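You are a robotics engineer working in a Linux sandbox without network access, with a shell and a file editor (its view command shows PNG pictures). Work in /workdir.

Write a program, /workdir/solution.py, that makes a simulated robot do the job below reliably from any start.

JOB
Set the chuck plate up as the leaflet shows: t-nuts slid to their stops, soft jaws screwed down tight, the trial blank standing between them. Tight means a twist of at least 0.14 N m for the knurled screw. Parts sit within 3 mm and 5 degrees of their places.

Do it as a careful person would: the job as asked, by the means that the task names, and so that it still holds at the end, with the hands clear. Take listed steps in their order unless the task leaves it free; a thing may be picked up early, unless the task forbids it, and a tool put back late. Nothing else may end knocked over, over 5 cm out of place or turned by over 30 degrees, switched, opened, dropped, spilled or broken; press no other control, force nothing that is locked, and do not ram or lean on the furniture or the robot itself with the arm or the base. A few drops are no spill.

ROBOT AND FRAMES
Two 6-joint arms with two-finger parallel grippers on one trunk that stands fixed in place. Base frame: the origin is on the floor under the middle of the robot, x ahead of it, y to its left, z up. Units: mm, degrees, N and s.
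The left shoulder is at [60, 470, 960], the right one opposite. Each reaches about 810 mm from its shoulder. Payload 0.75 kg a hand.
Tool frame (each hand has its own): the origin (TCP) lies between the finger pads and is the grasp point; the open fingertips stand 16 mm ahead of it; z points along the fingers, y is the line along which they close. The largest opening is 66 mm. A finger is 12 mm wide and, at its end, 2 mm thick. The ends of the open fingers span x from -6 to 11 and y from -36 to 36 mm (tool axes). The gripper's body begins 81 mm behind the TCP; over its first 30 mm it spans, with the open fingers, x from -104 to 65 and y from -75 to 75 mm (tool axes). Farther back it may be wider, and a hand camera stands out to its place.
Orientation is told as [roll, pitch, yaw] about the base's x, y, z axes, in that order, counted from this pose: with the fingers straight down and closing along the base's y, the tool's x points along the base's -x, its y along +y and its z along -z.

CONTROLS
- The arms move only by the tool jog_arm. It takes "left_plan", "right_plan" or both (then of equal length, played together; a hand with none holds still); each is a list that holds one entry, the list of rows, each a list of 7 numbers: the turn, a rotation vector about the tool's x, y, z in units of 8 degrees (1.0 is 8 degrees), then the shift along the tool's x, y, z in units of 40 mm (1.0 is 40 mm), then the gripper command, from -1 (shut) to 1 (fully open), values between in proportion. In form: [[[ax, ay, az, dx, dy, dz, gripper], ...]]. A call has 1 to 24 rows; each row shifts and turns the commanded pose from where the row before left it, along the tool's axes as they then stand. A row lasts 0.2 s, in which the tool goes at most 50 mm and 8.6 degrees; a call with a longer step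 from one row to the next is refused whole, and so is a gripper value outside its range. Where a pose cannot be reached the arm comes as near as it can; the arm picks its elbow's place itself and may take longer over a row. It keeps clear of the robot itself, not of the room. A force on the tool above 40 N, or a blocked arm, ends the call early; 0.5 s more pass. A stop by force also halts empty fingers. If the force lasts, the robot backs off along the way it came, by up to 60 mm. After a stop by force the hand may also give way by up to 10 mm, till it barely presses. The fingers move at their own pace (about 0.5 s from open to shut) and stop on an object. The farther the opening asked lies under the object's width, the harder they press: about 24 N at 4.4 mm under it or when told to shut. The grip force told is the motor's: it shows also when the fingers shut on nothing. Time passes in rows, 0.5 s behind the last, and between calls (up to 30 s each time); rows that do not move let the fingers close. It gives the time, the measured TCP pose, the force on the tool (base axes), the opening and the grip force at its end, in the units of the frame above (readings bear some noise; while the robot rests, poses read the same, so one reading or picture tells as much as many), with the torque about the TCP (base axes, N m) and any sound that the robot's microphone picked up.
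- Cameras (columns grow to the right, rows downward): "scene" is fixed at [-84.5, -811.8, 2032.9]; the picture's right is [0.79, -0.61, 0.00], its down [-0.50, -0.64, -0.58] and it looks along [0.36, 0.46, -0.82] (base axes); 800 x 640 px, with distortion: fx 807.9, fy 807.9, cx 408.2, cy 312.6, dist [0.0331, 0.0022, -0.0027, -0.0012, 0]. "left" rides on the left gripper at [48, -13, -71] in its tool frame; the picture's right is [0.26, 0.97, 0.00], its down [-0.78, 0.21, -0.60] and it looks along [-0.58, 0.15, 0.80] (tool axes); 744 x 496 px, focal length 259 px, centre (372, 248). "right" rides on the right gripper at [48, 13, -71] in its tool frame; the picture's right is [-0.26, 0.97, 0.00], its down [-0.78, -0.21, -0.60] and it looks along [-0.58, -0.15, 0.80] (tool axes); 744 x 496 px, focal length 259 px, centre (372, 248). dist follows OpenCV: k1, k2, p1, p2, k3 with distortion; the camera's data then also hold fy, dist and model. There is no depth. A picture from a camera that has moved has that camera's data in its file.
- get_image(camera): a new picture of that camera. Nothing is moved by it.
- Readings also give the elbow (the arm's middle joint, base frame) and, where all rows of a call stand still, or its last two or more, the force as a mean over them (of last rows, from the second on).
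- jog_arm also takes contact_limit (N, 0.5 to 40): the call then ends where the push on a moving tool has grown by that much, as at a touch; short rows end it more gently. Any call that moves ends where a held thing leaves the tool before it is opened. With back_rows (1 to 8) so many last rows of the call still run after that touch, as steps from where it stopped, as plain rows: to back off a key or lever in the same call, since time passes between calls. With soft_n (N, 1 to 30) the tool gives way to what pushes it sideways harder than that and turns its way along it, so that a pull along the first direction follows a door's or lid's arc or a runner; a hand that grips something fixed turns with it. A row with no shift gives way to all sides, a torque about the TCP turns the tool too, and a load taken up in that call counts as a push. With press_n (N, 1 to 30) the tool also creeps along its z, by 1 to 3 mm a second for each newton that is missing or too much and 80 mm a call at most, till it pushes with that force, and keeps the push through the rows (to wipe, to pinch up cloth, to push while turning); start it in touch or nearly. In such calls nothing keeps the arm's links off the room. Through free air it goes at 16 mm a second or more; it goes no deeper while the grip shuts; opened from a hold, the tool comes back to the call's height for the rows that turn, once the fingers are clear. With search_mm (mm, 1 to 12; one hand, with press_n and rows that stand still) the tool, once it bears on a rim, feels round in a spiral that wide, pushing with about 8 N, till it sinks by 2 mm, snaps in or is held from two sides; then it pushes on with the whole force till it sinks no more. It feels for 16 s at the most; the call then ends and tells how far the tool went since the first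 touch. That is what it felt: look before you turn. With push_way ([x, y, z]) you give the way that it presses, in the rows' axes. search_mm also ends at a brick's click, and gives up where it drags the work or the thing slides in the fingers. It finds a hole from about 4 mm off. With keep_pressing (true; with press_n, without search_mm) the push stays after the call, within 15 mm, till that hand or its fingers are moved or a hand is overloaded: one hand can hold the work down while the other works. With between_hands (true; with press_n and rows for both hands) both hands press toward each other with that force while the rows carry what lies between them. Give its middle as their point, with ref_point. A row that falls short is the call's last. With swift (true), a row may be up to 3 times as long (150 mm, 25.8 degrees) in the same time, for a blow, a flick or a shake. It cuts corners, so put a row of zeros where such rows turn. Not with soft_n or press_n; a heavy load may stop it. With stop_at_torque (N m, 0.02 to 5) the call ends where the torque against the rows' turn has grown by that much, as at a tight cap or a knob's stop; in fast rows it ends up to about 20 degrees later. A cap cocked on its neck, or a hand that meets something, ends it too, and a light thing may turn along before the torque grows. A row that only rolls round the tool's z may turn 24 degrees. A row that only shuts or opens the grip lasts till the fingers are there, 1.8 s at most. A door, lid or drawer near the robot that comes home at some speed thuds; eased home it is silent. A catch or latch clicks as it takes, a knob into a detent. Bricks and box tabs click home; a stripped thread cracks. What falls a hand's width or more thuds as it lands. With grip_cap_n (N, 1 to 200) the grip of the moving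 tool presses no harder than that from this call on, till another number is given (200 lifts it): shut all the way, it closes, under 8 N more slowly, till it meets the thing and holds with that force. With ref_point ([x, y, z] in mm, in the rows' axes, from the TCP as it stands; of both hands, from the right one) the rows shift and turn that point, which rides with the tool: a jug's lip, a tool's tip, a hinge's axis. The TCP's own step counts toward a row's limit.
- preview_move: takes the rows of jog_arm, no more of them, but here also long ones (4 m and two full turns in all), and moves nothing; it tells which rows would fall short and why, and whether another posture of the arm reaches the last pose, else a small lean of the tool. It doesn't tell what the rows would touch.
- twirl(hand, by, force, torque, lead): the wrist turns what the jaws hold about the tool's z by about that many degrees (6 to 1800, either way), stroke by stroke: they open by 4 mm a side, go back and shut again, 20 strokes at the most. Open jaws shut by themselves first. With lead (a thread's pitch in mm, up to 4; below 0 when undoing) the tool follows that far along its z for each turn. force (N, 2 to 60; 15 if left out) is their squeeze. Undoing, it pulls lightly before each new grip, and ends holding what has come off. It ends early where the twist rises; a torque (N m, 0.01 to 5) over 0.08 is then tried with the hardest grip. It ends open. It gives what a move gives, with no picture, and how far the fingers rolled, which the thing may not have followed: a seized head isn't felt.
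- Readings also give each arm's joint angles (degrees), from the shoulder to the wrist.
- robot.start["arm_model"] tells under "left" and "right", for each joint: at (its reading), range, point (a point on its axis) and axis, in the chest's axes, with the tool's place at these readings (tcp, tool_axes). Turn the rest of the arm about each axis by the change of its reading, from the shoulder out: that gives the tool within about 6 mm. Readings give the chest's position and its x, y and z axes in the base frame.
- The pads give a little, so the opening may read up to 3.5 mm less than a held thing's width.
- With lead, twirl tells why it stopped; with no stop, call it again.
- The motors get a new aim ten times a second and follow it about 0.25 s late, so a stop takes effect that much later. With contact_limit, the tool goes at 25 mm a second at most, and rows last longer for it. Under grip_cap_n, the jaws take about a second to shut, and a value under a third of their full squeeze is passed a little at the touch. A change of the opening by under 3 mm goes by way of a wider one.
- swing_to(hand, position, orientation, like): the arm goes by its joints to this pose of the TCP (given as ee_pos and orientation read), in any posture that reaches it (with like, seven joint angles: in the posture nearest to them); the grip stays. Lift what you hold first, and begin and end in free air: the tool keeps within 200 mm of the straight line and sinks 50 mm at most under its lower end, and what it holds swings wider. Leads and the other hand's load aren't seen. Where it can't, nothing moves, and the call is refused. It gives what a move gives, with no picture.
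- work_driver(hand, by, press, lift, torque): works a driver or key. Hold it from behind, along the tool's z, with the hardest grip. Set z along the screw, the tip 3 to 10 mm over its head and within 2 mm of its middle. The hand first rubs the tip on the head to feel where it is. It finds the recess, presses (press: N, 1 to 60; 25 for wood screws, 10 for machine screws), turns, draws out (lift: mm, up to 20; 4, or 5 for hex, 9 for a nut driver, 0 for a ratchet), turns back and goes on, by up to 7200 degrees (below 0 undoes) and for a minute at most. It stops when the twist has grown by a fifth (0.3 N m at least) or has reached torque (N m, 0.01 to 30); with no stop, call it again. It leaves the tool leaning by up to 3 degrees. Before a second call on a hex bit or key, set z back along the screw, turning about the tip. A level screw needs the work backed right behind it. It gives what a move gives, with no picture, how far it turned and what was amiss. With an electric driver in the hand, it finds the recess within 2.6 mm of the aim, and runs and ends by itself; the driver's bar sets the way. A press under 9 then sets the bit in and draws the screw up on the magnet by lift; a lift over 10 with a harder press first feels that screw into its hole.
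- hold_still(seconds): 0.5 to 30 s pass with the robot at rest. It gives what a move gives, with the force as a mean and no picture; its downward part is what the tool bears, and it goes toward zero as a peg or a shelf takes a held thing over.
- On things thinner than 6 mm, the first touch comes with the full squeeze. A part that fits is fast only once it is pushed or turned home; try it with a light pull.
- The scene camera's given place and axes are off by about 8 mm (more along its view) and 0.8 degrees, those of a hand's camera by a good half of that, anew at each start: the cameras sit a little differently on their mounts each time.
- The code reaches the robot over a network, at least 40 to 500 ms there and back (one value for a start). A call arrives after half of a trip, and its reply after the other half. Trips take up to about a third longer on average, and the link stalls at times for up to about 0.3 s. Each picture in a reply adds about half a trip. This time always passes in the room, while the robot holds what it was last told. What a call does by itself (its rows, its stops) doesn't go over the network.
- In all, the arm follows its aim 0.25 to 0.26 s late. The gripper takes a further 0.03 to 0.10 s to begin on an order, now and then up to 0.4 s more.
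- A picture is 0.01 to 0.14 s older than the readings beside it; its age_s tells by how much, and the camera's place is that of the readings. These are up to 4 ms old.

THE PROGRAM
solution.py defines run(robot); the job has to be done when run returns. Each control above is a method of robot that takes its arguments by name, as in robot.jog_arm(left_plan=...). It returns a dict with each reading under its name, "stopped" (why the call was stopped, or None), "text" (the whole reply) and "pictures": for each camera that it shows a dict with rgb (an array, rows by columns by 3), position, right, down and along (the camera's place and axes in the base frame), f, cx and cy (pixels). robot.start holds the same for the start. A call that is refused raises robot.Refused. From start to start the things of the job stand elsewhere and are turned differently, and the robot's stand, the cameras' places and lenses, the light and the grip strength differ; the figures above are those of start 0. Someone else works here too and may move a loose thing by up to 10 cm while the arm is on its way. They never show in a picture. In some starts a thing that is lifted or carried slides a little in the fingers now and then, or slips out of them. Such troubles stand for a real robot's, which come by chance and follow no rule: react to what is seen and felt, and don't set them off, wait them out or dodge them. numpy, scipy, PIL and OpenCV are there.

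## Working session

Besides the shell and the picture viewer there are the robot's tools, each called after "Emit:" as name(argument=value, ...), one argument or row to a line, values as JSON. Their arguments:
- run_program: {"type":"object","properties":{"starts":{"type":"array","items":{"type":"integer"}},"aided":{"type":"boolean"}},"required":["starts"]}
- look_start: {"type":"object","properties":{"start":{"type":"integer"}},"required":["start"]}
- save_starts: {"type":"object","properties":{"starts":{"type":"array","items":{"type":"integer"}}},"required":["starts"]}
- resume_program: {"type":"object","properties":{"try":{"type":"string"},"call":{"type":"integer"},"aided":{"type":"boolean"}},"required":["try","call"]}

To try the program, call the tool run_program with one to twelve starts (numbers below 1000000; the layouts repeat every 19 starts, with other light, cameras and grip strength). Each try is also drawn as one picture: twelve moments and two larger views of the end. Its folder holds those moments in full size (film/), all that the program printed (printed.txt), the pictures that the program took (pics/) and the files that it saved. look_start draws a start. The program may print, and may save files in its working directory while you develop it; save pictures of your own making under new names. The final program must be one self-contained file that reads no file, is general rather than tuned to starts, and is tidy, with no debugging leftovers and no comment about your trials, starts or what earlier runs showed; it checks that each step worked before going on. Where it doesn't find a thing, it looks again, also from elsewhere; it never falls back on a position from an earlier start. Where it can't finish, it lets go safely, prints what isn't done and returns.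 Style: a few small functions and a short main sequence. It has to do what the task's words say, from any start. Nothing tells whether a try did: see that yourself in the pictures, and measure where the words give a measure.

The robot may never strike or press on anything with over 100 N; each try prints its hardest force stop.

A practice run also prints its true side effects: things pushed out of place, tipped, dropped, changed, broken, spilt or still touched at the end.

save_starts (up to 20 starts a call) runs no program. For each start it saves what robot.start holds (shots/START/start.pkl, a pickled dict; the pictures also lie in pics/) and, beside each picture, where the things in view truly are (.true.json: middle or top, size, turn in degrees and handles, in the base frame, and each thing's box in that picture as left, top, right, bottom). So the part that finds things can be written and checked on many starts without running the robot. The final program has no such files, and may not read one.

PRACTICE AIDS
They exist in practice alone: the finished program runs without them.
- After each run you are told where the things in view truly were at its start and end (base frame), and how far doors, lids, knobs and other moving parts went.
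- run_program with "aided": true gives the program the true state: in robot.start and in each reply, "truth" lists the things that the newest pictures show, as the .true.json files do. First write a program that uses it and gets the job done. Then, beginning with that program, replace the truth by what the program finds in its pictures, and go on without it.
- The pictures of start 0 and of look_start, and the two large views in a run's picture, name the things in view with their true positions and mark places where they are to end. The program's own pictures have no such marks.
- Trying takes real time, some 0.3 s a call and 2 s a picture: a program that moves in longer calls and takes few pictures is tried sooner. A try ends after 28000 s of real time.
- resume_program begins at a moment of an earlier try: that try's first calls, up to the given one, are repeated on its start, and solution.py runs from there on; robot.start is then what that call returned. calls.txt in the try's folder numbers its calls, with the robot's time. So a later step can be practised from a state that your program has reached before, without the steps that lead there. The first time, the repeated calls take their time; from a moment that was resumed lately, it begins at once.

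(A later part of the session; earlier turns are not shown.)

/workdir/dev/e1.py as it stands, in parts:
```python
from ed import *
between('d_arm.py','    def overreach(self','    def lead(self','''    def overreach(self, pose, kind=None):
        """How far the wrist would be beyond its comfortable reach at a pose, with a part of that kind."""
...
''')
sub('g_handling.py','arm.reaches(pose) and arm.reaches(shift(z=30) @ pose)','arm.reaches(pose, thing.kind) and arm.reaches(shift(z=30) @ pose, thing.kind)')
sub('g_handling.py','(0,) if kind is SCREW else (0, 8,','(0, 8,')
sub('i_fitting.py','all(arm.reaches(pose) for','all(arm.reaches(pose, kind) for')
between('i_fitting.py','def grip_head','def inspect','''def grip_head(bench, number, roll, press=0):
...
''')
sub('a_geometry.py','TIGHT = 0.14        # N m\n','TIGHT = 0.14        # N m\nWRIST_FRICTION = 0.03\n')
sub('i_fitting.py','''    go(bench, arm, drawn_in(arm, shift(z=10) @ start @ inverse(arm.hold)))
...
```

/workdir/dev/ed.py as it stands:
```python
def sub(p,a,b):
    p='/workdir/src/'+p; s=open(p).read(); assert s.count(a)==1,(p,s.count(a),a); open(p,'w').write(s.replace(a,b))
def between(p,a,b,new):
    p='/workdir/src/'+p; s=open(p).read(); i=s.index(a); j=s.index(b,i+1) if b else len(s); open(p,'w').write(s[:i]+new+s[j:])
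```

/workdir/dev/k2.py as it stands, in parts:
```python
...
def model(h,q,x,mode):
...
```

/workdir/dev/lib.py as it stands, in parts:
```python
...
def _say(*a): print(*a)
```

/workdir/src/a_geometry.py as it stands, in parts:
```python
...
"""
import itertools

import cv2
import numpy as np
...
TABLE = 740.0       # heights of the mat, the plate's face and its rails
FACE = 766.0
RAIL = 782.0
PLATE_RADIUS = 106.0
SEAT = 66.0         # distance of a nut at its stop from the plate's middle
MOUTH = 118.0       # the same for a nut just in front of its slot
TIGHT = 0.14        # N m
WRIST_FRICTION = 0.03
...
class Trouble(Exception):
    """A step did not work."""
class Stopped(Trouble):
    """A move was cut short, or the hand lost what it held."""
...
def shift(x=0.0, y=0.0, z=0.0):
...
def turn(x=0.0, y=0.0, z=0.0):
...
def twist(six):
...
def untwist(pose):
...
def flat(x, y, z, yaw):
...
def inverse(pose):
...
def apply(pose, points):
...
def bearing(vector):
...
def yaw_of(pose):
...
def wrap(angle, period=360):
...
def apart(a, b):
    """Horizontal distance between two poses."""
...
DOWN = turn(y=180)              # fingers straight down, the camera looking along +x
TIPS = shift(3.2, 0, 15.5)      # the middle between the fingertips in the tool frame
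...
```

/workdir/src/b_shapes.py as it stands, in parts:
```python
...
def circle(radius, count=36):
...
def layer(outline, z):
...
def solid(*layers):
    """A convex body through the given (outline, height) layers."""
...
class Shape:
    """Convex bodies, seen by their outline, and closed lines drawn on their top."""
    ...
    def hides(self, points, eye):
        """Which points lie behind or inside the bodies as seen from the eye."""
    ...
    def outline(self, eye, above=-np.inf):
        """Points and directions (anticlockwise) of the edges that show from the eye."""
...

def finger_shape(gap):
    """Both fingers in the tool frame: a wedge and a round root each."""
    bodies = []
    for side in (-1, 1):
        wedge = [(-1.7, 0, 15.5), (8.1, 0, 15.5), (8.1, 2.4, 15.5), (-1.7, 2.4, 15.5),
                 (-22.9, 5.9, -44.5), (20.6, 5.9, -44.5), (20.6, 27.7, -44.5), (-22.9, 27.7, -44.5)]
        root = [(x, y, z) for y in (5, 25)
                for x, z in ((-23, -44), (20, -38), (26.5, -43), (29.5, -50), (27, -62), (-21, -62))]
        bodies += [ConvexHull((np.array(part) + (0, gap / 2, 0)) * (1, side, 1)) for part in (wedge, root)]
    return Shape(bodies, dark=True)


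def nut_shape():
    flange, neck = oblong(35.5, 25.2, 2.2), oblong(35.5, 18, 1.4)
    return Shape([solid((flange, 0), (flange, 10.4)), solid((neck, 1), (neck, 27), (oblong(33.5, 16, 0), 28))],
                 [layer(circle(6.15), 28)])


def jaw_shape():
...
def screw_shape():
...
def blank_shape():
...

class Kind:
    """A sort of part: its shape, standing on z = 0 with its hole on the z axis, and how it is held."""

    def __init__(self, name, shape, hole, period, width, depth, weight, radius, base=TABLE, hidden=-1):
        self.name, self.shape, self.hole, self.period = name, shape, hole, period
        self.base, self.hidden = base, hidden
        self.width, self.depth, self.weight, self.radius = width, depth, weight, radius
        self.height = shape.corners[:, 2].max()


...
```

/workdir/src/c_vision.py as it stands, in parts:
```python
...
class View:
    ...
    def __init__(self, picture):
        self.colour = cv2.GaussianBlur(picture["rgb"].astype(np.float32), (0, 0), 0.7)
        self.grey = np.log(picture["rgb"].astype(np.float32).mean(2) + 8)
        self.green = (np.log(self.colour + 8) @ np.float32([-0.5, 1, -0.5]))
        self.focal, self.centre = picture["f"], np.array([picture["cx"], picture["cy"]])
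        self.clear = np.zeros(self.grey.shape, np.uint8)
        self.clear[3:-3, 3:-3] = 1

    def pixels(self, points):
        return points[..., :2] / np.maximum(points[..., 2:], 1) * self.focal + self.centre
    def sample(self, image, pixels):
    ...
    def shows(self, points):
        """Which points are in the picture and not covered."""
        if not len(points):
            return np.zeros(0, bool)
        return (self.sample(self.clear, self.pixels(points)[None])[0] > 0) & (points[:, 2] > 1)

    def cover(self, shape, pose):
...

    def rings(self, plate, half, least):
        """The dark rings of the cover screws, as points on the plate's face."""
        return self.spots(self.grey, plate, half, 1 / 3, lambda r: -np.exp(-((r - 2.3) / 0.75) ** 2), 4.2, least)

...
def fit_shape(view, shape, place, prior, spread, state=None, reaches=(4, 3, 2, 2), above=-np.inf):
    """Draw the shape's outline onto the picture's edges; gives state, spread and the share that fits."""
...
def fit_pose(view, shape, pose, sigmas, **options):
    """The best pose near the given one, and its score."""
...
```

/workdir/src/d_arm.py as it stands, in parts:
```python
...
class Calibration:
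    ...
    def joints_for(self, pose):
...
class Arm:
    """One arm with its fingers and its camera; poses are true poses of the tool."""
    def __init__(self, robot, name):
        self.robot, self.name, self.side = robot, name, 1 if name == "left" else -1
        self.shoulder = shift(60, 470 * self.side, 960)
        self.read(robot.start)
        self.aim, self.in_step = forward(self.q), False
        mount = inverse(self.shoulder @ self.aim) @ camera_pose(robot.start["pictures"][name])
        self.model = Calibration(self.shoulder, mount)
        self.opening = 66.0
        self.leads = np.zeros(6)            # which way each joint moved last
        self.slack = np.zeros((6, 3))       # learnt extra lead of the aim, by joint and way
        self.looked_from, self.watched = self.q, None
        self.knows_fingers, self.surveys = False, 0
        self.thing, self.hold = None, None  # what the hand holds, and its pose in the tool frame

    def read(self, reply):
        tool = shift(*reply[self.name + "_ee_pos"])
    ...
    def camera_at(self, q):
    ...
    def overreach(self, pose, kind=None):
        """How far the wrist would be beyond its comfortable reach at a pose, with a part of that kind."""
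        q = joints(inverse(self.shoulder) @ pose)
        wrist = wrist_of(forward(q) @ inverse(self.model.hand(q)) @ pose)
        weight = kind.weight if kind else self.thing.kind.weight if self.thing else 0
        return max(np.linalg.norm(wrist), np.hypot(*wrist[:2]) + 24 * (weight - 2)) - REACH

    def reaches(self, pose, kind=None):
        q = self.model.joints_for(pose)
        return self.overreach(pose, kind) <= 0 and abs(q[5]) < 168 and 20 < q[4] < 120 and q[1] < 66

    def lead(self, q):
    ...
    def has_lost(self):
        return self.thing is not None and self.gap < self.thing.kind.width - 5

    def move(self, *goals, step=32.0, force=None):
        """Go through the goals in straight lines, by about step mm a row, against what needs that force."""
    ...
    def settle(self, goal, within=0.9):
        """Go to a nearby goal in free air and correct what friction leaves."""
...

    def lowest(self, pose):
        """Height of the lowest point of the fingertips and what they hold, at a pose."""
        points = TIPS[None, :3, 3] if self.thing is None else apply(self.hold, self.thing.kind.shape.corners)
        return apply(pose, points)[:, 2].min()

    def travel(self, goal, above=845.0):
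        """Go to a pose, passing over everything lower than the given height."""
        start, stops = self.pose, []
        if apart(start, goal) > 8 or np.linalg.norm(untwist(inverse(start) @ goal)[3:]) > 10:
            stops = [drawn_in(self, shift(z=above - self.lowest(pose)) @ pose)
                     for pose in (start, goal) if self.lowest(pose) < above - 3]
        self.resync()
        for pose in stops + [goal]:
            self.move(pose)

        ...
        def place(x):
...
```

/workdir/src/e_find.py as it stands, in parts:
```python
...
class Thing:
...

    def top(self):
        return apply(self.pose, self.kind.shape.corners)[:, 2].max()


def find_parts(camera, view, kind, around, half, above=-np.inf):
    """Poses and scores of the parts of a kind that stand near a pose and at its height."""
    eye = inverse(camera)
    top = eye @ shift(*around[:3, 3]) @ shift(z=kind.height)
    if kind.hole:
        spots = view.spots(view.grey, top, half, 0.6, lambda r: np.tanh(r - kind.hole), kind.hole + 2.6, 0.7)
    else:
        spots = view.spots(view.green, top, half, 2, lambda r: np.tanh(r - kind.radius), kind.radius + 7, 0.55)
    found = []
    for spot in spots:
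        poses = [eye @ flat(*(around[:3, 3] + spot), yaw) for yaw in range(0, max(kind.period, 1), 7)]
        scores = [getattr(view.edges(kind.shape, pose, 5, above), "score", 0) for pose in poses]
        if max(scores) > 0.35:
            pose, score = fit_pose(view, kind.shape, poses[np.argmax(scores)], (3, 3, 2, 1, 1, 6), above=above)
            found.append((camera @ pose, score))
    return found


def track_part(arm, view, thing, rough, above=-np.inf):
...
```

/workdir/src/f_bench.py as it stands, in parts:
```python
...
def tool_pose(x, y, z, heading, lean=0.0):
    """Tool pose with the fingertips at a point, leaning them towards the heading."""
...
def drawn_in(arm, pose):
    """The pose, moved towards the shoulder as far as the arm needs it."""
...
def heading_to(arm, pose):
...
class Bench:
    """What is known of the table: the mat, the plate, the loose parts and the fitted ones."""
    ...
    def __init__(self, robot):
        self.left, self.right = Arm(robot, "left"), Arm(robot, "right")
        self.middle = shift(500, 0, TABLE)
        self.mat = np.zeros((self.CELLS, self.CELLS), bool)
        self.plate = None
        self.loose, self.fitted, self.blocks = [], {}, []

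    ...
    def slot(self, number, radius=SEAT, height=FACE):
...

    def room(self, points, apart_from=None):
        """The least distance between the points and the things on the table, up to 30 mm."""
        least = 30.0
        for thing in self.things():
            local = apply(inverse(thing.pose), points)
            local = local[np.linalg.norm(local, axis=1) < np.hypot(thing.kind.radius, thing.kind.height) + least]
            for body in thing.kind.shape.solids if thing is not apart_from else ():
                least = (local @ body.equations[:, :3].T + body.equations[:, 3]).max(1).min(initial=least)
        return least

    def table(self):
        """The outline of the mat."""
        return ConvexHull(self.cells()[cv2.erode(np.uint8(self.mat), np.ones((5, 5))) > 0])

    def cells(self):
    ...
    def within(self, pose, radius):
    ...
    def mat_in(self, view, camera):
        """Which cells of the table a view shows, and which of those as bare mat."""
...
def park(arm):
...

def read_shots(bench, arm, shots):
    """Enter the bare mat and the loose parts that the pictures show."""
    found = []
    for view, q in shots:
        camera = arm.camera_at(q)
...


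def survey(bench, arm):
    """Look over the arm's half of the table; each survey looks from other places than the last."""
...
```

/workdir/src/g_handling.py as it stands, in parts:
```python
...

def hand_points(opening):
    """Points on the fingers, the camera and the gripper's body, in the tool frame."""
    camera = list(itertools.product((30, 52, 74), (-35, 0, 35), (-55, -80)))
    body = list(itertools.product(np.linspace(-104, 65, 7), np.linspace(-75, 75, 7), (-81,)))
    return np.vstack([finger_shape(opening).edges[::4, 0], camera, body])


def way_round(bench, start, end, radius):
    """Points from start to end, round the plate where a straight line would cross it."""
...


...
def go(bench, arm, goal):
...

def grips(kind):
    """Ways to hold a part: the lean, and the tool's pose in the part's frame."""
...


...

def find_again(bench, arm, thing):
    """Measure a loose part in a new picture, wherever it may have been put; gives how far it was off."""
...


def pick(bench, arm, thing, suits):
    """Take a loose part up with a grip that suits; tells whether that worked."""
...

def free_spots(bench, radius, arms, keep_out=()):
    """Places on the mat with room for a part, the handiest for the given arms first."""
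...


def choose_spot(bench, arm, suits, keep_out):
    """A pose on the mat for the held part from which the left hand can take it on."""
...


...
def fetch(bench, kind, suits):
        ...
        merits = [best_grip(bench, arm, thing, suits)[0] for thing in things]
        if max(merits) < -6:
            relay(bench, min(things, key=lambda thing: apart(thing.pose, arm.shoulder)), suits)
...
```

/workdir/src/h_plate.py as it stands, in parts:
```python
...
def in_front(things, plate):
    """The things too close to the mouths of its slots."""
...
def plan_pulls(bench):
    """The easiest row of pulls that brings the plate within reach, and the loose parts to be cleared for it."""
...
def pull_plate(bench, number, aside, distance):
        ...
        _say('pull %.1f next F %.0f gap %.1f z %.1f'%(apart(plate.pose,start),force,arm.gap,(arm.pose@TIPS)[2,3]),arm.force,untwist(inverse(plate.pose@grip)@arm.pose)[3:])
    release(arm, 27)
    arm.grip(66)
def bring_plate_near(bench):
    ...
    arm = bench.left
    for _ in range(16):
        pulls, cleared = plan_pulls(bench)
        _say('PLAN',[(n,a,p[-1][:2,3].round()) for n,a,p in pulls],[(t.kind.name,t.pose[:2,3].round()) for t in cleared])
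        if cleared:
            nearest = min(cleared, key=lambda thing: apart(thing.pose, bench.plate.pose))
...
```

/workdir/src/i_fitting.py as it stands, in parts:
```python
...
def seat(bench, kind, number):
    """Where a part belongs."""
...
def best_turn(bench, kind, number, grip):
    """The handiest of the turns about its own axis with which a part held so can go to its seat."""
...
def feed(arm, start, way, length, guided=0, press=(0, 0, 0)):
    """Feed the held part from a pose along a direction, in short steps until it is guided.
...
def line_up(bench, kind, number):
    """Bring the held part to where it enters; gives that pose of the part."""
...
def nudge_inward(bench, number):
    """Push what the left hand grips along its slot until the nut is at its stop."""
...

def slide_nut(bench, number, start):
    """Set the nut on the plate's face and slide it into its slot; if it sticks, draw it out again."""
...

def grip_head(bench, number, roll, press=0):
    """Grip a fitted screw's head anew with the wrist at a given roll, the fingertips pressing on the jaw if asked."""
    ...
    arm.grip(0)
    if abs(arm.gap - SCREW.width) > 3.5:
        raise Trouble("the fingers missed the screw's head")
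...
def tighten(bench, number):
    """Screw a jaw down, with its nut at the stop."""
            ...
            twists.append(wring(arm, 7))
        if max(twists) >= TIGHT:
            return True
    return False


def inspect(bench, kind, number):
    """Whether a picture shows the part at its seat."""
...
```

```bash
cd /workdir/dev; cp -r ../src ../src_v23; cat > e2.py <<'E'
from ed import *
sub('a_geometry.py','import itertools\n','import itertools\nfrom collections import namedtuple\n')
between('b_shapes.py','class Kind:','RINGS =','''def plate_shape():
    boxes = [(24, 48, -23, 23), (24, 99, 9.5, 23), (24, 99, -23, -9.5)]
    rails = [apply(turn(z=angle), list(itertools.product(box[:2], box[2:], (0, RAIL - FACE))))
             for angle in (0, 120, 240) for box in boxes]
    return Shape([solid((circle(PLATE_RADIUS), TABLE - FACE), (circle(PLATE_RADIUS), 0)),
                  solid((circle(22, 12), 0), (circle(22, 12), RAIL - FACE)), *map(ConvexHull, rails)])


# A way for a part to lie, the number of regrips that then stand it up, and how it is pinched:
# along y, across that width, with the fingertips that deep beyond a point of the part.
Rest = namedtuple("Rest", "pose steps width depth point")


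class Kind:
    """A sort of part. Its shape stands on z = 0 with its hole on the z axis."""

    def __init__(self, name, shape, radius, period=0, hole=0, weight=0, rests=(), base=TABLE, hidden=-1):
        self.name, self.shape, self.radius, self.period = name, shape, radius, period
        self.hole, self.weight, self.base, self.hidden = hole, weight, base, hidden
        self.height = shape.corners[:, 2].max()
        self.middle = (shape.corners.min(0) + shape.corners.max(0)) / 2
        self.rests = [Rest(self.laid(rotation), steps, *pinch) for rotation, steps, pinch in rests]
        self.spun_rests = [rest._replace(pose=rest.pose @ turn(z=spin))
                           for rest in self.rests for spin in range(0, 360, period or 15)]

    def laid(self, pose):
        """The pose moved so that the part lies on the plane z = 0, its middle over the origin."""
        return shift(*-apply(pose, self.middle)[:2], -apply(pose, self.shape.corners)[:, 2].min()) @ pose


NECK, ENDS = (18, 4.5, (0, 0, 23.5)), (35.5, 4, (0, 0, 15))
SIDES, FACES = (35, 9, (-3, 0, 25)), (34, 6, (-3, 0, 17))
HEAD = 19, 4.5, (0, 0, 36.5)
NUT = Kind("t-nut", nut_shape(), radius=22, period=180, hole=6, weight=1.3,
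           rests=[(turn(), 0, NECK), (turn(y=90), 1, NECK), (turn(y=102) @ turn(z=90), 1, ENDS),
                  (turn(y=180) @ turn(z=90), 2, ENDS)])
JAW = Kind("soft jaw", jaw_shape(), radius=41, period=360, hole=6.5, weight=1.9,
           rests=[(turn(), 0, SIDES), (turn(y=90), 1, SIDES), (turn(y=180), 2, SIDES),
                  (turn(x=90), 2, FACES), (turn(x=-90), 2, FACES)])
SCREW = Kind("screw", screw_shape(), radius=22, hole=5.8, weight=0.4, base=744.5, hidden=27,
             rests=[(turn(), 0, HEAD), (turn(y=83), 0, HEAD), (turn(y=180), 1, HEAD)])
BLANK = Kind("blank", blank_shape(), radius=25, weight=4.0,
             rests=[(turn(), 0, (50, 11, (0, 0, 64))), (turn(y=90), 1, (50, 8, (0, 0, 39)))])
PLATE = Kind("plate", plate_shape(), PLATE_RADIUS)
BLOCK = Kind("block", Shape([solid((circle(32), 0), (circle(32), 24))]), 32)
''')
sub('b_shapes.py','def nut_shape','''def above_ground(tool):
    """How high the hand stands at a pose of the tool, with a margin for its body."""
    return min(apply(tool, [(-1.7, 0, 15.5), (8.1, 0, 15.5)])[:, 2].min(), apply(tool, HAND_BODY)[:, 2].min() - 6)


def nut_shape''')
sub('b_shapes.py','def finger_shape','''HAND_BODY = np.array([*itertools.product((30, 52, 74), (-35, 0, 35), (-55, -80)),
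                      *itertools.product(np.linspace(-104, 65, 7), np.linspace(-75, 75, 7), (-81,))])


def finger_shape''')
# vision
sub('c_vision.py','''        self.clear[3:-3, 3:-3] = 1
''','''        self.clear[3:-3, 3:-3] = 1
        self.screens = []       # shapes and poses of known things that may hide others
''')
sub('c_vision.py','''        return (self.sample(self.clear, self.pixels(points)[None])[0] > 0) & (points[:, 2] > 1)
''','''        shows = (self.sample(self.clear, self.pixels(points)[None])[0] > 0) & (points[:, 2] > 1)
        for shape, pose in self.screens:
            shows &= ~shape.hides(apply(inverse(pose), points), inverse(pose)[:3, 3])
        return shows
''')
sub('c_vision.py','''    def rings(self''','''    def edge_maps(self):
        """For eight directions, how clearly an edge of that direction runs near each pixel."""
        dx, dy = (cv2.Sobel(np.log(self.colour + 20), -1, *order) for order in ((1, 0), (0, 1)))
        slopes = [np.linalg.norm(dx * cos + dy * sin, axis=2) for cos, sin in np.float32(circle(1, 16)[:8])]
        edges = [(2 * slopes[k - 4] - 4 * slopes[k] - 0.2).clip(0, 1) * self.clear for k in range(8)]
        return np.array([cv2.GaussianBlur(cv2.dilate(edge, np.ones((3, 3))), (0, 0), 0.8) for edge in edges])

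    def outline_scores(self, maps, shape, pose, offsets):
        """How well the shape's outline lies on the edge maps at a pose shifted by each of the offsets."""
        points, directions = shape.outline(inverse(pose)[:3, 3])
        some = np.linspace(0, len(points) - 1, 48).astype(int)
        at = apply(pose, points[some])
        along = self.pixels(apply(pose, points[some] + directions[some])) - self.pixels(at)
        ways = np.round(np.arctan2(along[:, 1], along[:, 0]) * 8 / np.pi).astype(int) % 8
        cols, rows = (self.pixels(at + offsets[:, None]) + 0.5).astype(int).T
        return maps[ways[:, None], rows.clip(0, maps.shape[1] - 1), cols.clip(0, maps.shape[2] - 1)].mean(0)

    def rings(self''')
# arm
sub('d_arm.py','''        self.thing, self.hold = None, None  # what the hand holds, and its pose in the tool frame
''','''        self.thing, self.hold = None, None  # what the hand holds, and its pose in the tool frame
        self.width = 0.0                    # the fingers' gap on it
''')
sub('d_arm.py','self.gap < self.thing.kind.width - 5','self.gap < self.width - 5')
sub('d_arm.py','24 * (weight - 2)','18 * (weight - 2)')
sub('d_arm.py','''        return self.overreach(pose, kind) <= 0 and abs(q[5]) < 168 and 20 < q[4] < 120 and q[1] < 66
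''','''        return (self.overreach(pose, kind) <= 0 and above_ground(pose) > TABLE + 2
                and q[1] < 66 and abs(q[3]) < 80 and 20 < q[4] < 120 and abs(q[5]) < 168)
''')
between('d_arm.py','    def lowest','    def travel','''    def lowest(self, pose):
        """Height of the lowest point of the hand and what it holds, at a pose."""
        held = apply(pose @ self.hold, self.thing.kind.shape.corners)[:, 2].min() if self.thing else np.inf
        return min(above_ground(pose), held)

''')
between('e_find.py','    def top','def find_parts','''    def top(self):
        return apply(self.pose, self.kind.shape.corners)[:, 2].max()

    def middle(self):
        return shift(*apply(self.pose, self.kind.middle))

    def stands(self):
        """Whether it stands upright on the mat or, a screw, in its holder."""
        return self.pose[2, 2] > 0.99 and abs(self.pose[2, 3] - self.kind.base) < 4

    def rests(self):
        """The rests that come nearest to how it lies."""
        likeness = np.array([rest.pose[2, :3] @ self.pose[2, :3] for rest in self.kind.spun_rests])
        return [self.kind.spun_rests[i] for i in np.nonzero(likeness > likeness.max() - 1e-4)[0]]


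''')
between('f_bench.py','    def room','    def table','''    def distances(self, points, apart_from=None):
        """How far each point is from the things on the table, up to 30 mm."""
        least = np.full(len(points), 30.0)
        for thing in self.things():
            local = apply(inverse(thing.pose), points)
            near = np.linalg.norm(local, axis=1) < np.hypot(thing.kind.radius, thing.kind.height) + 30
            for body in thing.kind.shape.solids if thing is not apart_from and near.any() else ():
                outside = (local[near] @ body.equations[:, :3].T + body.equations[:, 3]).max(1)
                least[near] = np.minimum(least[near], outside)
        return least

    def room(self, points, apart_from=None):
        return self.distances(points, apart_from).min()

''')
sub('f_bench.py','self.loose, self.fitted, self.blocks = [], {}, []','self.loose, self.lost, self.fitted, self.blocks = [], [], {}, []')
sub('f_bench.py','''    read_shots(bench, arm, shots)
''','''    read_shots(bench, arm, shots)
    return shots
''')
between('g_handling.py','def hand_points','def way_round','''def hand_points(opening):
    """Points on the fingers, the camera and the gripper's body, in the tool frame."""
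    return np.vstack([finger_shape(opening).edges[::4, 0], HAND_BODY])


''')
between('g_handling.py','def grips','def find_again','''def grips(thing):
    """Ways to hold a part as it lies, the most upright first: the lean and the tool's pose."""
    floor, frames = apply(thing.pose, thing.kind.shape.corners)[:, 2].min(), []
    for rest in thing.rests():
        across = thing.pose[:3, :3] @ rest.pose[1, :3]
        frame = flat(*apply(thing.pose, rest.point), bearing(across) - 90) @ turn(x=np.degrees(np.arcsin(across[2])))
        frames += [frame, frame @ turn(z=180)]
    for lean in sorted(range(-40, 57, 8), key=abs):
        sin, cos = np.sin(np.radians(abs(lean))), np.cos(np.radians(lean))
        depth = min(rest.depth, (frame[2, 3] - floor - 3 - 5 * sin) / cos)
        tool = turn(y=-lean) @ shift(z=-depth) @ DOWN @ inverse(TIPS)
        yield from ((lean, frame @ tool) for frame in frames)


def opening_for(width):
    return min(width + 16, 66)


def best_grip(bench, arm, thing, suits):
    """The merit and the tool's pose in the part's frame for the best grip that suits what comes next."""
    kind, best = thing.kind, (-np.inf, None)
    points, upright = hand_points(opening_for(thing.rests()[0].width)), thing.pose[2, 2] > 0.9
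    for lean, pose in grips(thing):
        merit = (-upright * abs(lean) * (2 + kind.weight) / 24 - (lean < 0)
                 - abs(wrap(bearing(pose[:2, 1]) - 90 - heading_to(arm, pose))) / 120)
        if merit > best[0] and arm.reaches(pose, kind) and arm.reaches(shift(z=30) @ pose, kind):
            room = min(bench.room(apply(shift(z=lift) @ pose, points), thing) for lift in (0, 15))
            merit += min(room - 7, 0)
            if merit > best[0] and room > 0 and suits(inverse(thing.pose) @ pose):
                best = merit, inverse(thing.pose) @ pose
    return best


''')
between('g_handling.py','def pick','def free_spots','''def close_in(bench, arm, thing, suits):
    """Bring the open hand over a loose part, measuring it anew; gives the grip to take, if there is one."""
    close = not thing.stands()
    if close and not examine(bench, arm, thing):
        return lose(bench, thing)
    for _ in range(6):
        grip = best_grip(bench, arm, thing, suits)[1]
        if grip is None:
            break
        hover = shift(z=thing.top() + 10 - (thing.pose @ grip @ TIPS)[2, 3]) @ thing.pose @ grip
        go(bench, arm, drawn_in(arm, hover if close else shift(z=45) @ hover))
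        off = find_again(bench, arm, thing) if thing.stands() else 0
        if off is None and not close:
            return lose(bench, thing)
        if close and off is not None and off < 4:
            return grip
        close = off is not None and off < 25
    return None


def lose(bench, thing):
    bench.loose.remove(thing)
    bench.lost.append(thing)


def pick(bench, arm, thing, suits):
    """Grip a loose part in a way that suits; tells whether that worked."""
    arm.grip(66)
    grip = close_in(bench, arm, thing, suits)
    if grip is None:
        return False
    rest = thing.rests()[0]
    arm.grip(opening_for(rest.width))
    arm.settle(shift(z=thing.top() + 4 - (thing.pose @ grip @ TIPS)[2, 3]) @ thing.pose @ grip, 1.2)
    arm.settle(thing.pose @ grip)
    _say('at grip',untwist(inverse(thing.pose @ grip)@arm.pose))
    arm.grip(0)
    _say('gap',arm.gap,rest.width)
    if abs(arm.gap - rest.width) > 4:
        release(arm, rest.width)
        return False
    hold = shift(y=-apply(inverse(arm.pose) @ thing.pose, rest.point)[1]) @ inverse(arm.pose) @ thing.pose
    if thing.stands():
        track_part(arm, arm.view(), thing, arm.pose @ hold, thing.kind.hidden)
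        hold = inverse(arm.pose) @ thing.pose
    arm.thing, arm.hold, arm.width = thing, hold, arm.gap
    bench.loose.remove(thing)
    return True


def release(arm, width):
    """Stop pressing, let go of something that wide and draw the fingers up clear of it."""
    pose = arm.pose
    arm.move(pose)
    arm.thing = None
    arm.grip(opening_for(width))
    arm.move(shift(z=14) @ pose, drawn_in(arm, shift(z=32) @ pose), step=10)


''')
between('g_handling.py','def choose_spot',None,'''def landing(kind, grip):
    """The best rest in which a part held so can be laid on the mat, and its pose as it is let go.

    Where the hand would touch the mat the part is let go tilted, and drops onto its face by itself.
    """
    options = [(9, 0, 0, kind.rests[-1]._replace(steps=9), None)]
    for index, rest in enumerate(kind.spun_rests):
        tool = rest.pose @ grip
        if abs(tool[2, 1]) > 0.14 or tool[2, 2] > -0.3 or (kind is SCREW and rest.pose[2, 2] > 0.9):
            continue
        for tilt in range(0, 25, 4):
            pose = kind.laid(tool @ turn(y=-tilt * np.sign(tool[2, 0])) @ inverse(grip)) if tilt else rest.pose
            if above_ground(pose @ grip) > 2.5 and (pose @ grip)[2, 2] < -0.55:
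                options.append((rest.steps, tilt, index, rest, pose))
                break
    return min(options)[3:]


def leads_to(kind, steps):
    """The test for grips with which a part can be laid down at most so many regrips from standing."""
    return lambda grip: landing(kind, grip)[0].steps <= steps


def choose_spot(bench, arm, suits, keep_out):
    """Poses for the held part, as it is let go and as it comes to lie, from which the left hand can take it on."""
    kind, grip = arm.thing.kind, inverse(arm.hold)
    rest, let_go = landing(kind, grip)
    if let_go is None:
        rest, let_go = Thing(kind, arm.pose @ arm.hold).rests()[0], kind.laid(arm.pose @ arm.hold)
    onward = leads_to(kind, rest.steps - 1) if rest.steps else suits
    points, unturned = hand_points(opening_for(arm.width)), bearing(arm.pose[:2, 1]) - bearing((let_go @ grip)[:2, 1])
    for x, y in free_spots(bench, kind.radius + 10 * rest.steps, (arm, bench.left), keep_out):
        for yaw in sorted(range(-180, 180, 20), key=abs):
            spot = flat(x, y, TABLE, unturned + yaw)
            tool = spot @ let_go @ grip
            if (arm.reaches(tool) and arm.reaches(shift(z=30) @ tool) and bench.room(apply(tool, points)) > 8
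                    and best_grip(bench, bench.left, Thing(kind, spot @ rest.pose), onward)[0] > -4.5):
                return spot @ let_go, spot @ rest.pose
    raise Trouble(f"there is no place to put the {kind.name}")


def put_down(bench, arm, suits, keep_out=()):
    """Lay the held part on a free place of the mat, upright if the grip allows it."""
    thing = arm.thing
    for _ in range(4):
        pose, thing.pose = choose_spot(bench, arm, suits, keep_out)
        go(bench, arm, drawn_in(arm, shift(z=30) @ pose @ inverse(arm.hold)))
        seen, bare = bench.mat_in(arm.view(), arm.camera)
        taken = seen & ~bare & bench.within(thing.middle(), thing.kind.radius + 5)
        _say('spot',thing.pose[:3,3],thing.pose[2,:3],pose[2,:3],taken.sum())
        if taken.sum() < 25:
            break
        bench.blocks.append(Thing(BLOCK, shift(*thing.middle()[:2, 3], TABLE)))
    tool = pose @ inverse(arm.hold)
    arm.move(shift(z=8) @ tool, step=16)
    arm.move(shift(z=-4) @ tool, step=3)
    _say('down',(arm.pose@arm.hold)[:3,3]-pose[:3,3])
    release(arm, arm.width)
    bench.loose.append(thing)


def relay(bench, thing, suits, keep_out=()):
    """Move a loose part to where the left hand can take it as needed; a fallen one is turned up on the way."""
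    steps = thing.rests()[0].steps
    for test in leads_to(thing.kind, max(steps - 1, 0)), leads_to(thing.kind, 2):
        left, right = (best_grip(bench, arm, thing, test)[0] for arm in (bench.left, bench.right))
        if max(left, right) > -np.inf:
            arm = bench.left if left + 1 > right else bench.right
            if pick(bench, arm, thing, test):
                put_down(bench, arm, suits, keep_out)
            return
    lose(bench, thing)


def fetch(bench, kind, suits):
    """Get a part of a kind into the left hand, a fallen one before the others."""
    arm = bench.left
    for _ in range(10):
        find_lost(bench)
        things = [thing for thing in bench.loose if thing.kind is kind]
        things = [thing for thing in things if not thing.stands() or in_front([thing], bench.plate.pose)] or things
        if not things:
            search_table(bench, kind)
            continue
        merits = [-np.inf if thing.rests()[0].steps else best_grip(bench, arm, thing, suits)[0] for thing in things]
        if max(merits) < -6 and things[0].pose[2, 3] < FACE - 3 or max(merits) == -np.inf:
            relay(bench, min(things, key=lambda thing: apart(thing.pose, arm.shoulder)), suits)
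        elif pick(bench, arm, things[np.argmax(merits)], suits):
            return
    raise Trouble(f"no {kind.name} could be taken up")


''')
open('/workdir/src/g_search.py','w').write('''# ---------------------------------------------------------------- searching for fallen parts

def snapshot(bench, arm, view, q):
    """A view that knows what may hide a fallen part, and its camera's pose."""
    camera = arm.camera_at(q)
    view.screens = [(thing.kind.shape, inverse(camera) @ thing.pose) for thing in (bench.plate, *bench.fitted.values())]
    return view, camera


def lying_places(bench, view, camera, around, radius):
    """Points near a pose, on the mat or on other things, where the picture shows more than bare mat."""
    ticks, edges = np.arange(-radius, radius, 3.0), bench.table().equations
    grid = np.dstack(np.meshgrid(ticks, ticks)).reshape(-1, 2) + around[:2, 3]
    grid = grid[(grid @ edges[:, :2].T + edges[:, 2]).max(1) < 0]
    places, mat = [], view.mat()
    for height in TABLE, FACE, RAIL, RAIL + JAW.height:
        points = layer(grid, height)
        if height > TABLE:
            points = points[bench.distances(points - (0, 0, 3)) < 8]
        cols, rows = view.pixels(apply(inverse(camera), points + (0, 0, 9))).astype(int).T
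        pixels = rows.clip(0, mat.shape[0] - 1), cols.clip(0, mat.shape[1] - 1)
        points = points[view.clear[pixels] > mat[pixels]]
        places.append(points[bench.distances(points + (0, 0, 9)) > 3])
    return np.vstack(places)


def sunken_poses(bench, kind):
    """Poses in which a part sits in a hole or a slot."""
    if kind is NUT:
        return [bench.slot(number, radius) for number in range(3) for radius in np.arange(SEAT, MOUTH, 5)]
    seats = [seat(bench, kind, number) for number in range(3) if (kind, number) not in bench.fitted]
    if kind is SCREW:
        return seats + [shift(z=7) @ pose for pose in seats] + [shift(z=4.5) @ block.pose for block in bench.blocks]
    return seats


def rough_poses(bench, view, camera, kind, around, radius):
    """Poses near a given one in which the part's outline lies best on the picture's edges."""
    places, maps, eye = lying_places(bench, view, camera, around, radius), view.edge_maps(), inverse(camera)
    tiles, found = np.unique((places - around[:3, 3] + 30) // (60, 60, 10), axis=0, return_inverse=True)[1].ravel(), []
    for tile, rest in itertools.product(np.unique(tiles), kind.rests):
        points = places[tiles == tile]
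        middle = points.mean(0)
        for yaw in range(0, max(kind.period, 1) if abs(rest.pose[2, 2]) > 0.9 else 360, 10):
            pose = turn(z=yaw) @ rest.pose
            scores = view.outline_scores(maps, kind.shape, eye @ shift(*middle) @ pose, (points - middle) @ eye[:3, :3].T)
            found.append((scores.max(), shift(*points[scores.argmax()]) @ pose))
    found.sort(key=lambda each: -each[0])
    return [pose for _, pose in found[:40]] + [pose for pose in sunken_poses(bench, kind) if apart(pose, around) < radius]


def refine(shots, kind, pose):
    """The pose that best fits all the pictures, and the mean share of the outline that fits."""
    middle = Thing(kind, pose).middle()
    on_mat = apply(pose, kind.shape.corners)[:, 2].min() < TABLE + 2
    state, spread = np.zeros(6), np.diag((4, 4, 1.5, 3, 3, 8) if on_mat else (4, 4, 5, 10, 10, 8)) ** 2.0

    def placed(x):
        return middle @ twist(x) @ inverse(middle) @ pose
    for view, camera in shots:
        state, spread, score = fit_shape(view, kind.shape, lambda x: inverse(camera) @ placed(x), state, spread,
                                         reaches=(7, 5, 3, 2, 2))
        if score < 0.5:
            return pose, 0.0
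    pose = placed(state)
    return pose, np.mean([fit_pose(view, kind.shape, inverse(camera) @ pose, (0.7, 0.7, 0.7, 0.3, 0.3, 0.3),
                                   reaches=(2,))[1] for view, camera in shots])


def likely_poses(bench, shots, kind, around, radius):
    """Scores and poses, the best first, of a part that lies near a pose and is not yet entered."""
    found = [refine(shots, kind, pose) for pose in rough_poses(bench, *shots[0], kind, around, radius)]
    others = [thing.middle() for thing in bench.things() if thing.kind is kind]
    found = [(score, pose) for pose, score in found
             if score > 0.55 and all(apart(Thing(kind, pose).middle(), other) > 15 for other in others)]
    return sorted(found, key=lambda each: -each[0])


def look_down(bench, arm, place, turn_by, back, height):
    """A snapshot from that far behind a place, with the fingertips at that height."""
    pose = flat(*place[:2, 3], 0, heading_to(arm, place) + turn_by) @ tool_pose(-back, 0, height, 0)
    go(bench, arm, drawn_in(arm, pose))
    return snapshot(bench, arm, arm.view(), arm.q)


def examine(bench, arm, thing):
    """Find out from two sides how a loose part lies; tells whether it is there."""
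    middle = thing.middle()
    height = max([thing.top() + 40] + [each.top() + 15 for each in bench.things() if apart(each.pose, middle) < 130])
    shots = [look_down(bench, arm, middle, side, 10, height) for side in (-45, 45)]
    bench.loose.remove(thing)
    found = likely_poses(bench, shots, thing.kind, middle, 27)
    bench.loose.append(thing)
    _say('EXAMINE',thing.kind.name,[('%.2f'%s,Thing(thing.kind,p).middle()[:3,3].round(),p[2,:3].round(1)) for s,p in found[:1]+[f for f in found if f[1][2,:3]@found[0][1][2,:3]<.8][:1]],[(t['centre'],t['tilt']) for t in _R.truth if t['name'].endswith(thing.kind.name) and np.hypot(*(t['centre'][:2]-middle[:2,3]))<50])
    if not found or found[0][0] < 0.7:
        return False
    thing.pose = found[0][1]
    if thing.stands():
        thing.pose = flat(*thing.pose[:2, 3], thing.kind.base, yaw_of(thing.pose))
    return True


def hunt(bench, arm, kind, shot, around, radius):
    """Examine the places where a snapshot seems to show a fallen part; tells whether one did."""
    tried = []
    for score, pose in likely_poses(bench, [shot], kind, around, radius):
        thing = Thing(kind, pose)
        if score > 0.68 and len(tried) < 2 and all(apart(thing.middle(), each) > 25 for each in tried):
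            _say('HUNT %.2f'%score,thing.middle()[:3,3],pose[2,:3])
            tried.append(thing.middle())
            bench.loose.append(thing)
            if examine(bench, arm, thing):
                return True
            bench.loose.remove(thing)
    return False


def find_lost(bench):
    """Look for the parts that are not where they were thought to be, round where they were last."""
    while bench.lost:
        thing = bench.lost.pop()
        arm = bench.left if apart(thing.pose, bench.left.shoulder) < apart(thing.pose, bench.right.shoulder) + 200 else bench.right
        arm.grip(66)
        for back in 30, 120, -60:
            if hunt(bench, arm, thing.kind, look_down(bench, arm, thing.pose, 0, back, 880), thing.pose, 180):
                break


def search_table(bench, kind):
    """Survey half of the table again, for a part of a kind that stands or lies anywhere."""
    arm = min(bench.left, bench.right, key=lambda each: each.surveys)
    for view, q in survey(bench, arm):
        if not any(thing.kind is kind for thing in bench.loose):
            shot = snapshot(bench, arm, view, q)
            hunt(bench, arm, kind, shot, shot[1] @ shift(0, -30, 260), 240)


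''')
sub('h_plate.py','release(arm, 27)','release(arm, 11)')
sub('i_fitting.py','abs(arm.gap - SCREW.width)','abs(arm.gap - HEAD[0])')
E
python3 e2.py; grep -n "kind.width\|kind.depth\|\.width\b" ../src/*.py | grep -v "rest\.\|arm\.width\|self\.width"
```

```text
../src/g_handling.py:77:    points, upright = hand_points(opening_for(thing.rests()[0].width)), thing.pose[2, 2] > 0.9
```

```bash
cd /workdir/dev; cat > e3.py <<'E'
from ed import *
sub('g_handling.py',' or tool[2, 2] > -0.3 or (kind is SCREW and rest.pose[2, 2] > 0.9):',' or tool[2, 2] > -0.3:')
sub('g_handling.py','if max(merits) < -6 and things[0].pose[2, 3] < FACE - 3 or max(merits) == -np.inf:','if max(merits) < -6:')
between('g_search.py','def look_down','    bench.loose.remove(thing)','''def look_down(bench, arm, place, turn_by, back, height):
    """A snapshot from that far behind a place, with the fingertips at that height or over what stands near."""
    height = max([height] + [thing.top() + 15 for thing in bench.things() if apart(thing.pose, place) < 140])
    pose = flat(*place[:2, 3], 0, heading_to(arm, place) + turn_by) @ tool_pose(-back, 0, height, 0)
    go(bench, arm, drawn_in(arm, pose))
    return snapshot(bench, arm, arm.view(), arm.q)


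def examine(bench, arm, thing):
    """Find out from two sides how a loose part lies; tells whether it is there."""
    middle = thing.middle()
    shots = [look_down(bench, arm, middle, side, 10, thing.top() + 40) for side in (-45, 45)]
''')
between('i_fitting.py','def slide_nut','def grip_head','''def slide_home(bench, number):
    arm, inward = bench.left, -bench.slot(number)[:3, 0]
    inside = arm.pose @ arm.hold
    return feed(arm, inside, inward, (bench.slot(number) - inside)[:3, 3] @ inward)


def slide_nut(bench, number, start):
    """Set the nut on the plate's face and slide it into its slot; if it sticks, draw it out again."""
    arm, inward = bench.left, -bench.slot(number)[:3, 0]
    start = shift(*2 * inward + (0, 0, -4)) @ start
    arm.move(shift(z=-2) @ start @ inverse(arm.hold), step=2)
    if feed(arm, shift(z=-1.5) @ start, inward, 16, 7) and slide_home(bench, number):
        return True
    inside = arm.pose @ arm.hold
    if not feed(arm, inside, -inward, (inside - start)[:3, 3] @ inward + 5):
        raise Trouble("the t-nut is stuck in its slot")
    return False


def lower(bench, kind, number, start):
    depth = (start - seat(bench, kind, number))[2, 3] - (THREAD if kind is SCREW else 0)
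    return feed(bench.left, start, np.array([0, 0, -1.0]), depth, 9)


def in_slot(bench, thing, pose):
    """Whether the part, at that pose, is a nut with its flange under the rails."""
    places = [(inverse(bench.slot(number, 0)) @ pose)[:3, 3] for number in range(3)]
    return thing.kind is NUT and pose[2, 2] > 0.97 and any(0 < x < MOUTH - 3 and abs(y) < 5 and z < 5 for x, y, z in places)


def insert(bench, kind, number):
    """Bring the held part to its seat."""
    arm = bench.left
    if in_slot(bench, arm.thing, arm.pose @ arm.hold) and slide_home(bench, number):
        return
    for _ in range(2):
        if in_slot(bench, arm.thing, arm.pose @ arm.hold):
            break
        start = line_up(bench, kind, number)
        if slide_nut(bench, number, start) if kind is NUT else lower(bench, kind, number, start):
            return
        _say('NOT IN')
        arm.move(start @ inverse(arm.hold), step=6)
    raise Trouble(f"the {kind.name} does not go in")


def is_seated(bench, kind, number, pose):
    """Whether a part at that pose is in its seat; a screw may still have to be turned in."""
    off = inverse(seat(bench, kind, number)) @ pose
    return (np.hypot(*off[:2, 3]) < 3 and -3 < off[2, 3] < 3 + THREAD * (kind is SCREW) and off[2, 2] > 0.99
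            and (not kind.period or abs(wrap(yaw_of(off), kind.period)) < 4))


def fit(bench, kind, number):
    """Take a part of a kind and leave it in its seat."""
    def suits(grip):
        return best_turn(bench, kind, number, grip) is not None

    arm = bench.left
    find_lost(bench)
    for thing in bench.loose:
        if thing.kind is kind and is_seated(bench, kind, number, thing.pose):
            bench.loose.remove(thing)
            bench.fitted[kind, number] = thing
            return
    started = [thing for thing in bench.loose if in_slot(bench, thing, thing.pose)]
    if not started:
        fetch(bench, kind, suits)
    elif not pick(bench, arm, started[0], suits):
        raise Trouble("the t-nut cannot be gripped in its slot")
    insert(bench, kind, number)
    if kind in (NUT, JAW):
        nudge_inward(bench, number)
    _say('FIT',kind.name,number)
    arm.thing.pose = shift(z=THREAD * (kind is SCREW)) @ seat(bench, kind, number)
    bench.fitted[kind, number] = arm.thing
    release(arm, arm.width)


def confirm(bench, kind, number):
    """See that a fitted part is in its seat, from up to three sides; if not, count it as lost."""
    arm, thing = bench.left, bench.fitted[kind, number]
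    for side in 0, -45, 45:
        if side or apart(arm.pose, thing.pose) > 30:
            view, camera = look_down(bench, arm, thing.pose, side, 0, thing.top() + 25)
        else:
            view, camera = snapshot(bench, arm, arm.view(), arm.q)
        seen, score = fit_pose(view, kind.shape, inverse(camera) @ thing.pose, (2, 2, 1.5, 1, 1, 2), reaches=(7, 4, 3, 2, 2))
        _say('INSPECT',kind.name,untwist(inverse(thing.pose) @ camera @ seen),'%.2f'%score)
        if score > 0.55 and is_seated(bench, kind, number, camera @ seen):
            if kind is SCREW:
                thing.pose[:2, 3] = (camera @ seen)[:2, 3]
            return
    bench.lost.append(bench.fitted.pop((kind, number)))
    raise Trouble(f"the {kind.name} is not in its seat")


# ---------------------------------------------------------------- tightening

''')
sub('i_fitting.py','''        if max(twists) >= TIGHT:
            return True
    return False
''','''        if max(twists) >= TIGHT:
            release(arm, 14)
            bench.fitted[SCREW, number].pose = seat(bench, SCREW, number)
            return
    raise Trouble("the screw does not become tight")
''')
between('i_fitting.py','def inspect',None,'''# ---------------------------------------------------------------- the job

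def take_stock(bench):
    """Find the plate and the parts; where some are missing, look again from other places."""
    if bench.plate is None:
        survey(bench, bench.left)
    for arm in bench.right, bench.left, bench.right:
        if len(bench.loose) < len(PARTS) or not arm.surveys:
            survey(bench, arm)
    for t in bench.things(): _say(t.kind.name,t.pose[:3,3],'%.0f'%yaw_of(t.pose))


def place(bench, kind, number):
    """Have a part in its seat, with the one that it sits on."""
    if (kind, number) not in bench.fitted:
        if kind in (JAW, SCREW):
            place(bench, NUT if kind is JAW else JAW, number)
        fit(bench, kind, number)
    confirm(bench, kind, number)


def set_part(bench, kind, number):
    place(bench, kind, number)
    if kind is SCREW:
        tighten(bench, number)


def recover(bench):
    """After a mishap: empty and lift both hands, and note what they have lost or left in a slot."""
    for arm in bench.left, bench.right:
        thing = arm.thing
        if thing and (arm.has_lost() or in_slot(bench, thing, arm.pose @ arm.hold)):
            thing.pose, arm.thing = arm.pose @ arm.hold, None
            _say('DROPPED',thing.kind.name,thing.pose[:3,3])
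            bench.lost.append(thing)
        if arm.thing:
            put_down(bench, arm, lambda grip: True)
        elif arm.lowest(arm.pose) < 845:
            release(arm, arm.gap)


def withdraw(bench):
    """Leave the work with empty hands."""
    recover(bench)
    park(bench.left)
    park(bench.right)


def persist(bench, step, *arguments):
    """Do a step, starting it again after each mishap."""
    for attempt in range(12):
        try:
            if attempt:
                recover(bench)
            return step(bench, *arguments)
        except Trouble as trouble:
            _say('TROUBLE',trouble)
            last = trouble
    raise last


PARTS = [(kind, number) for kind in (NUT, JAW, SCREW) for number in range(3)] + [(BLANK, 0)]


def run(robot):
    bench, to_do = Bench(robot), list(PARTS)
    try:
        persist(bench, take_stock)
        persist(bench, bring_plate_near)
        while to_do:
            persist(bench, set_part, *to_do[0])
            to_do.pop(0)
    except Trouble as trouble:
        print(f"Gave up: {trouble}. Not done:", ", ".join(f"{kind.name} {number + 1}" for kind, number in to_do))
    try:
        persist(bench, withdraw)
    except Trouble as trouble:
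        print(f"The hands are not clear: {trouble}.")


''')
sub('a_geometry.py','TIGHT = 0.14 ','THREAD = 7.0        # how far a screw is turned in\nTIGHT = 0.14 ')
sub('g_search.py','shift(z=7) @ pose','shift(z=THREAD) @ pose')
sub('h_plate.py','''    for _ in range(16):
        pulls, cleared = plan_pulls(bench)
''','''    for _ in range(16):
        find_lost(bench)
        pulls, cleared = plan_pulls(bench)
''')
E
python3 e3.py
cat > drop.py <<'E'

# ======== practice: the hand lets a part go at a random moment ========
import random as _rnd
_send=Arm.send; _DROP={'left':{}, 'n':0}
def _drop_send(self, aims, **o):
    if not hasattr(_send,'rng'): _send.rng=_rnd.Random(int(sum(_R.start['right_ee_pos'])*10)+_SEED)
    rng=_send.rng; t=self.thing
    if t is not None and self.opening==0 and getattr(t,'drops',0)<_MAXDROP and t.kind.name in _KINDS and _B.plate is not None:
        p=self.pose@self.hold; low=apply(p,t.kind.shape.corners)[:,2].min()
        over=apart(p,_B.plate.pose)<150
        if low>TABLE+8 and rng.random()<(_P_OVER if over else _P_MAT):
            k=rng.randint(0,len(aims)); t.drops=getattr(t,'drops',0)+1
            if k: _send(self,aims[:k],**o)
            p=self.pose@self.hold
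            _say('LETGO',t.kind.name,p[:3,3],'r %.0f'%apart(p,_B.plate.pose))
            self.opening=min(self.gap+6,66); self.thing=None
            _send(self,[self.aim@turn(rng.uniform(-4,4),rng.uniform(-4,4))]*2); self.opening=0
            _send(self,[self.aim]*3); self.thing=t
            raise Stopped('let go')
    return _send(self,aims,**o)
Arm.send=_drop_send
_init=Bench.__init__
def _binit(s,r):
    global _B
    _B=s; _init(s,r)
Bench.__init__=_binit
_SEED,_MAXDROP,_P_OVER,_P_MAT,_KINDS=0,1,.3,.05,('t-nut','soft jaw','screw','blank')
E
./mk.sh; cat > t1.py <<'E'
from lib import *
class R:
    def __init__(s,run): s.start=pickle.load(open(f'/workdir/runs/{run}/log.pkl','rb'))[0]
b=Bench(R('019_start16')); b.plate=Thing(PLATE,flat(430,103,FACE,15)); b.mat=b.cells()[...,0]>220
for kind in NUT,JAW,SCREW,BLANK:
    suits=lambda g: best_turn(b,kind,0,g) is not None
    for rest in kind.rests:
        out=[]
        for yaw in (0,90,180,270):
            th=Thing(kind,flat(400,350,TABLE,yaw)@rest.pose); t0=time.time()
            m,g=best_grip(b,b.left,th,leads_to(kind,rest.steps-1) if rest.steps else suits)
            if g is None: out.append('none'); continue
            r,p=landing(kind,g); lean=np.degrees(np.arccos(-(th.pose@g)[2,2]))
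            s='m%.1f lean%.0f->%d tilt%.0f'%(m,lean,r.steps,np.degrees(np.arccos(min(1,p[2,:3]@r.pose[2,:3]))))
            b.left.thing,b.left.hold,b.left.width=th,inverse(g),rest.width; b.left.q=b.left.model.joints_for(th.pose@g)
            try: a,c=choose_spot(b,b.left,suits,()); s+=' %s'%c[:2,3].round()
            except Trouble as e: s+=' NOSPOT'
            b.left.thing=None; out.append(s+' %.1fs'%(time.time()-t0))
        print(kind.name,rest.pose[2,:3].round(1),out)
E
python3 t1.py
```

```text
Traceback (most recent call last):
  File "/workdir/dev/t1.py", line 11, in <module>
    m,g=best_grip(b,b.left,th,leads_to(kind,rest.steps-1) if rest.steps else suits)
        ~~~~~~~~~^^^^^^^^^^^^^^^^^^^^^^^^^^^^^^^^^^^^^^^^^^^^^^^^^^^^^^^^^^^^^^^^^^
  File "/workdir/src/g_handling.py", line 79, in best_grip
    merit = (-upright * abs(lean) * (2 + kind.weight) / 24 - (lean < 0)
             ^^^^^^^^
TypeError: The numpy boolean negative, the `-` operator, is not supported, use the `~` operator or the logical_not function instead.
```

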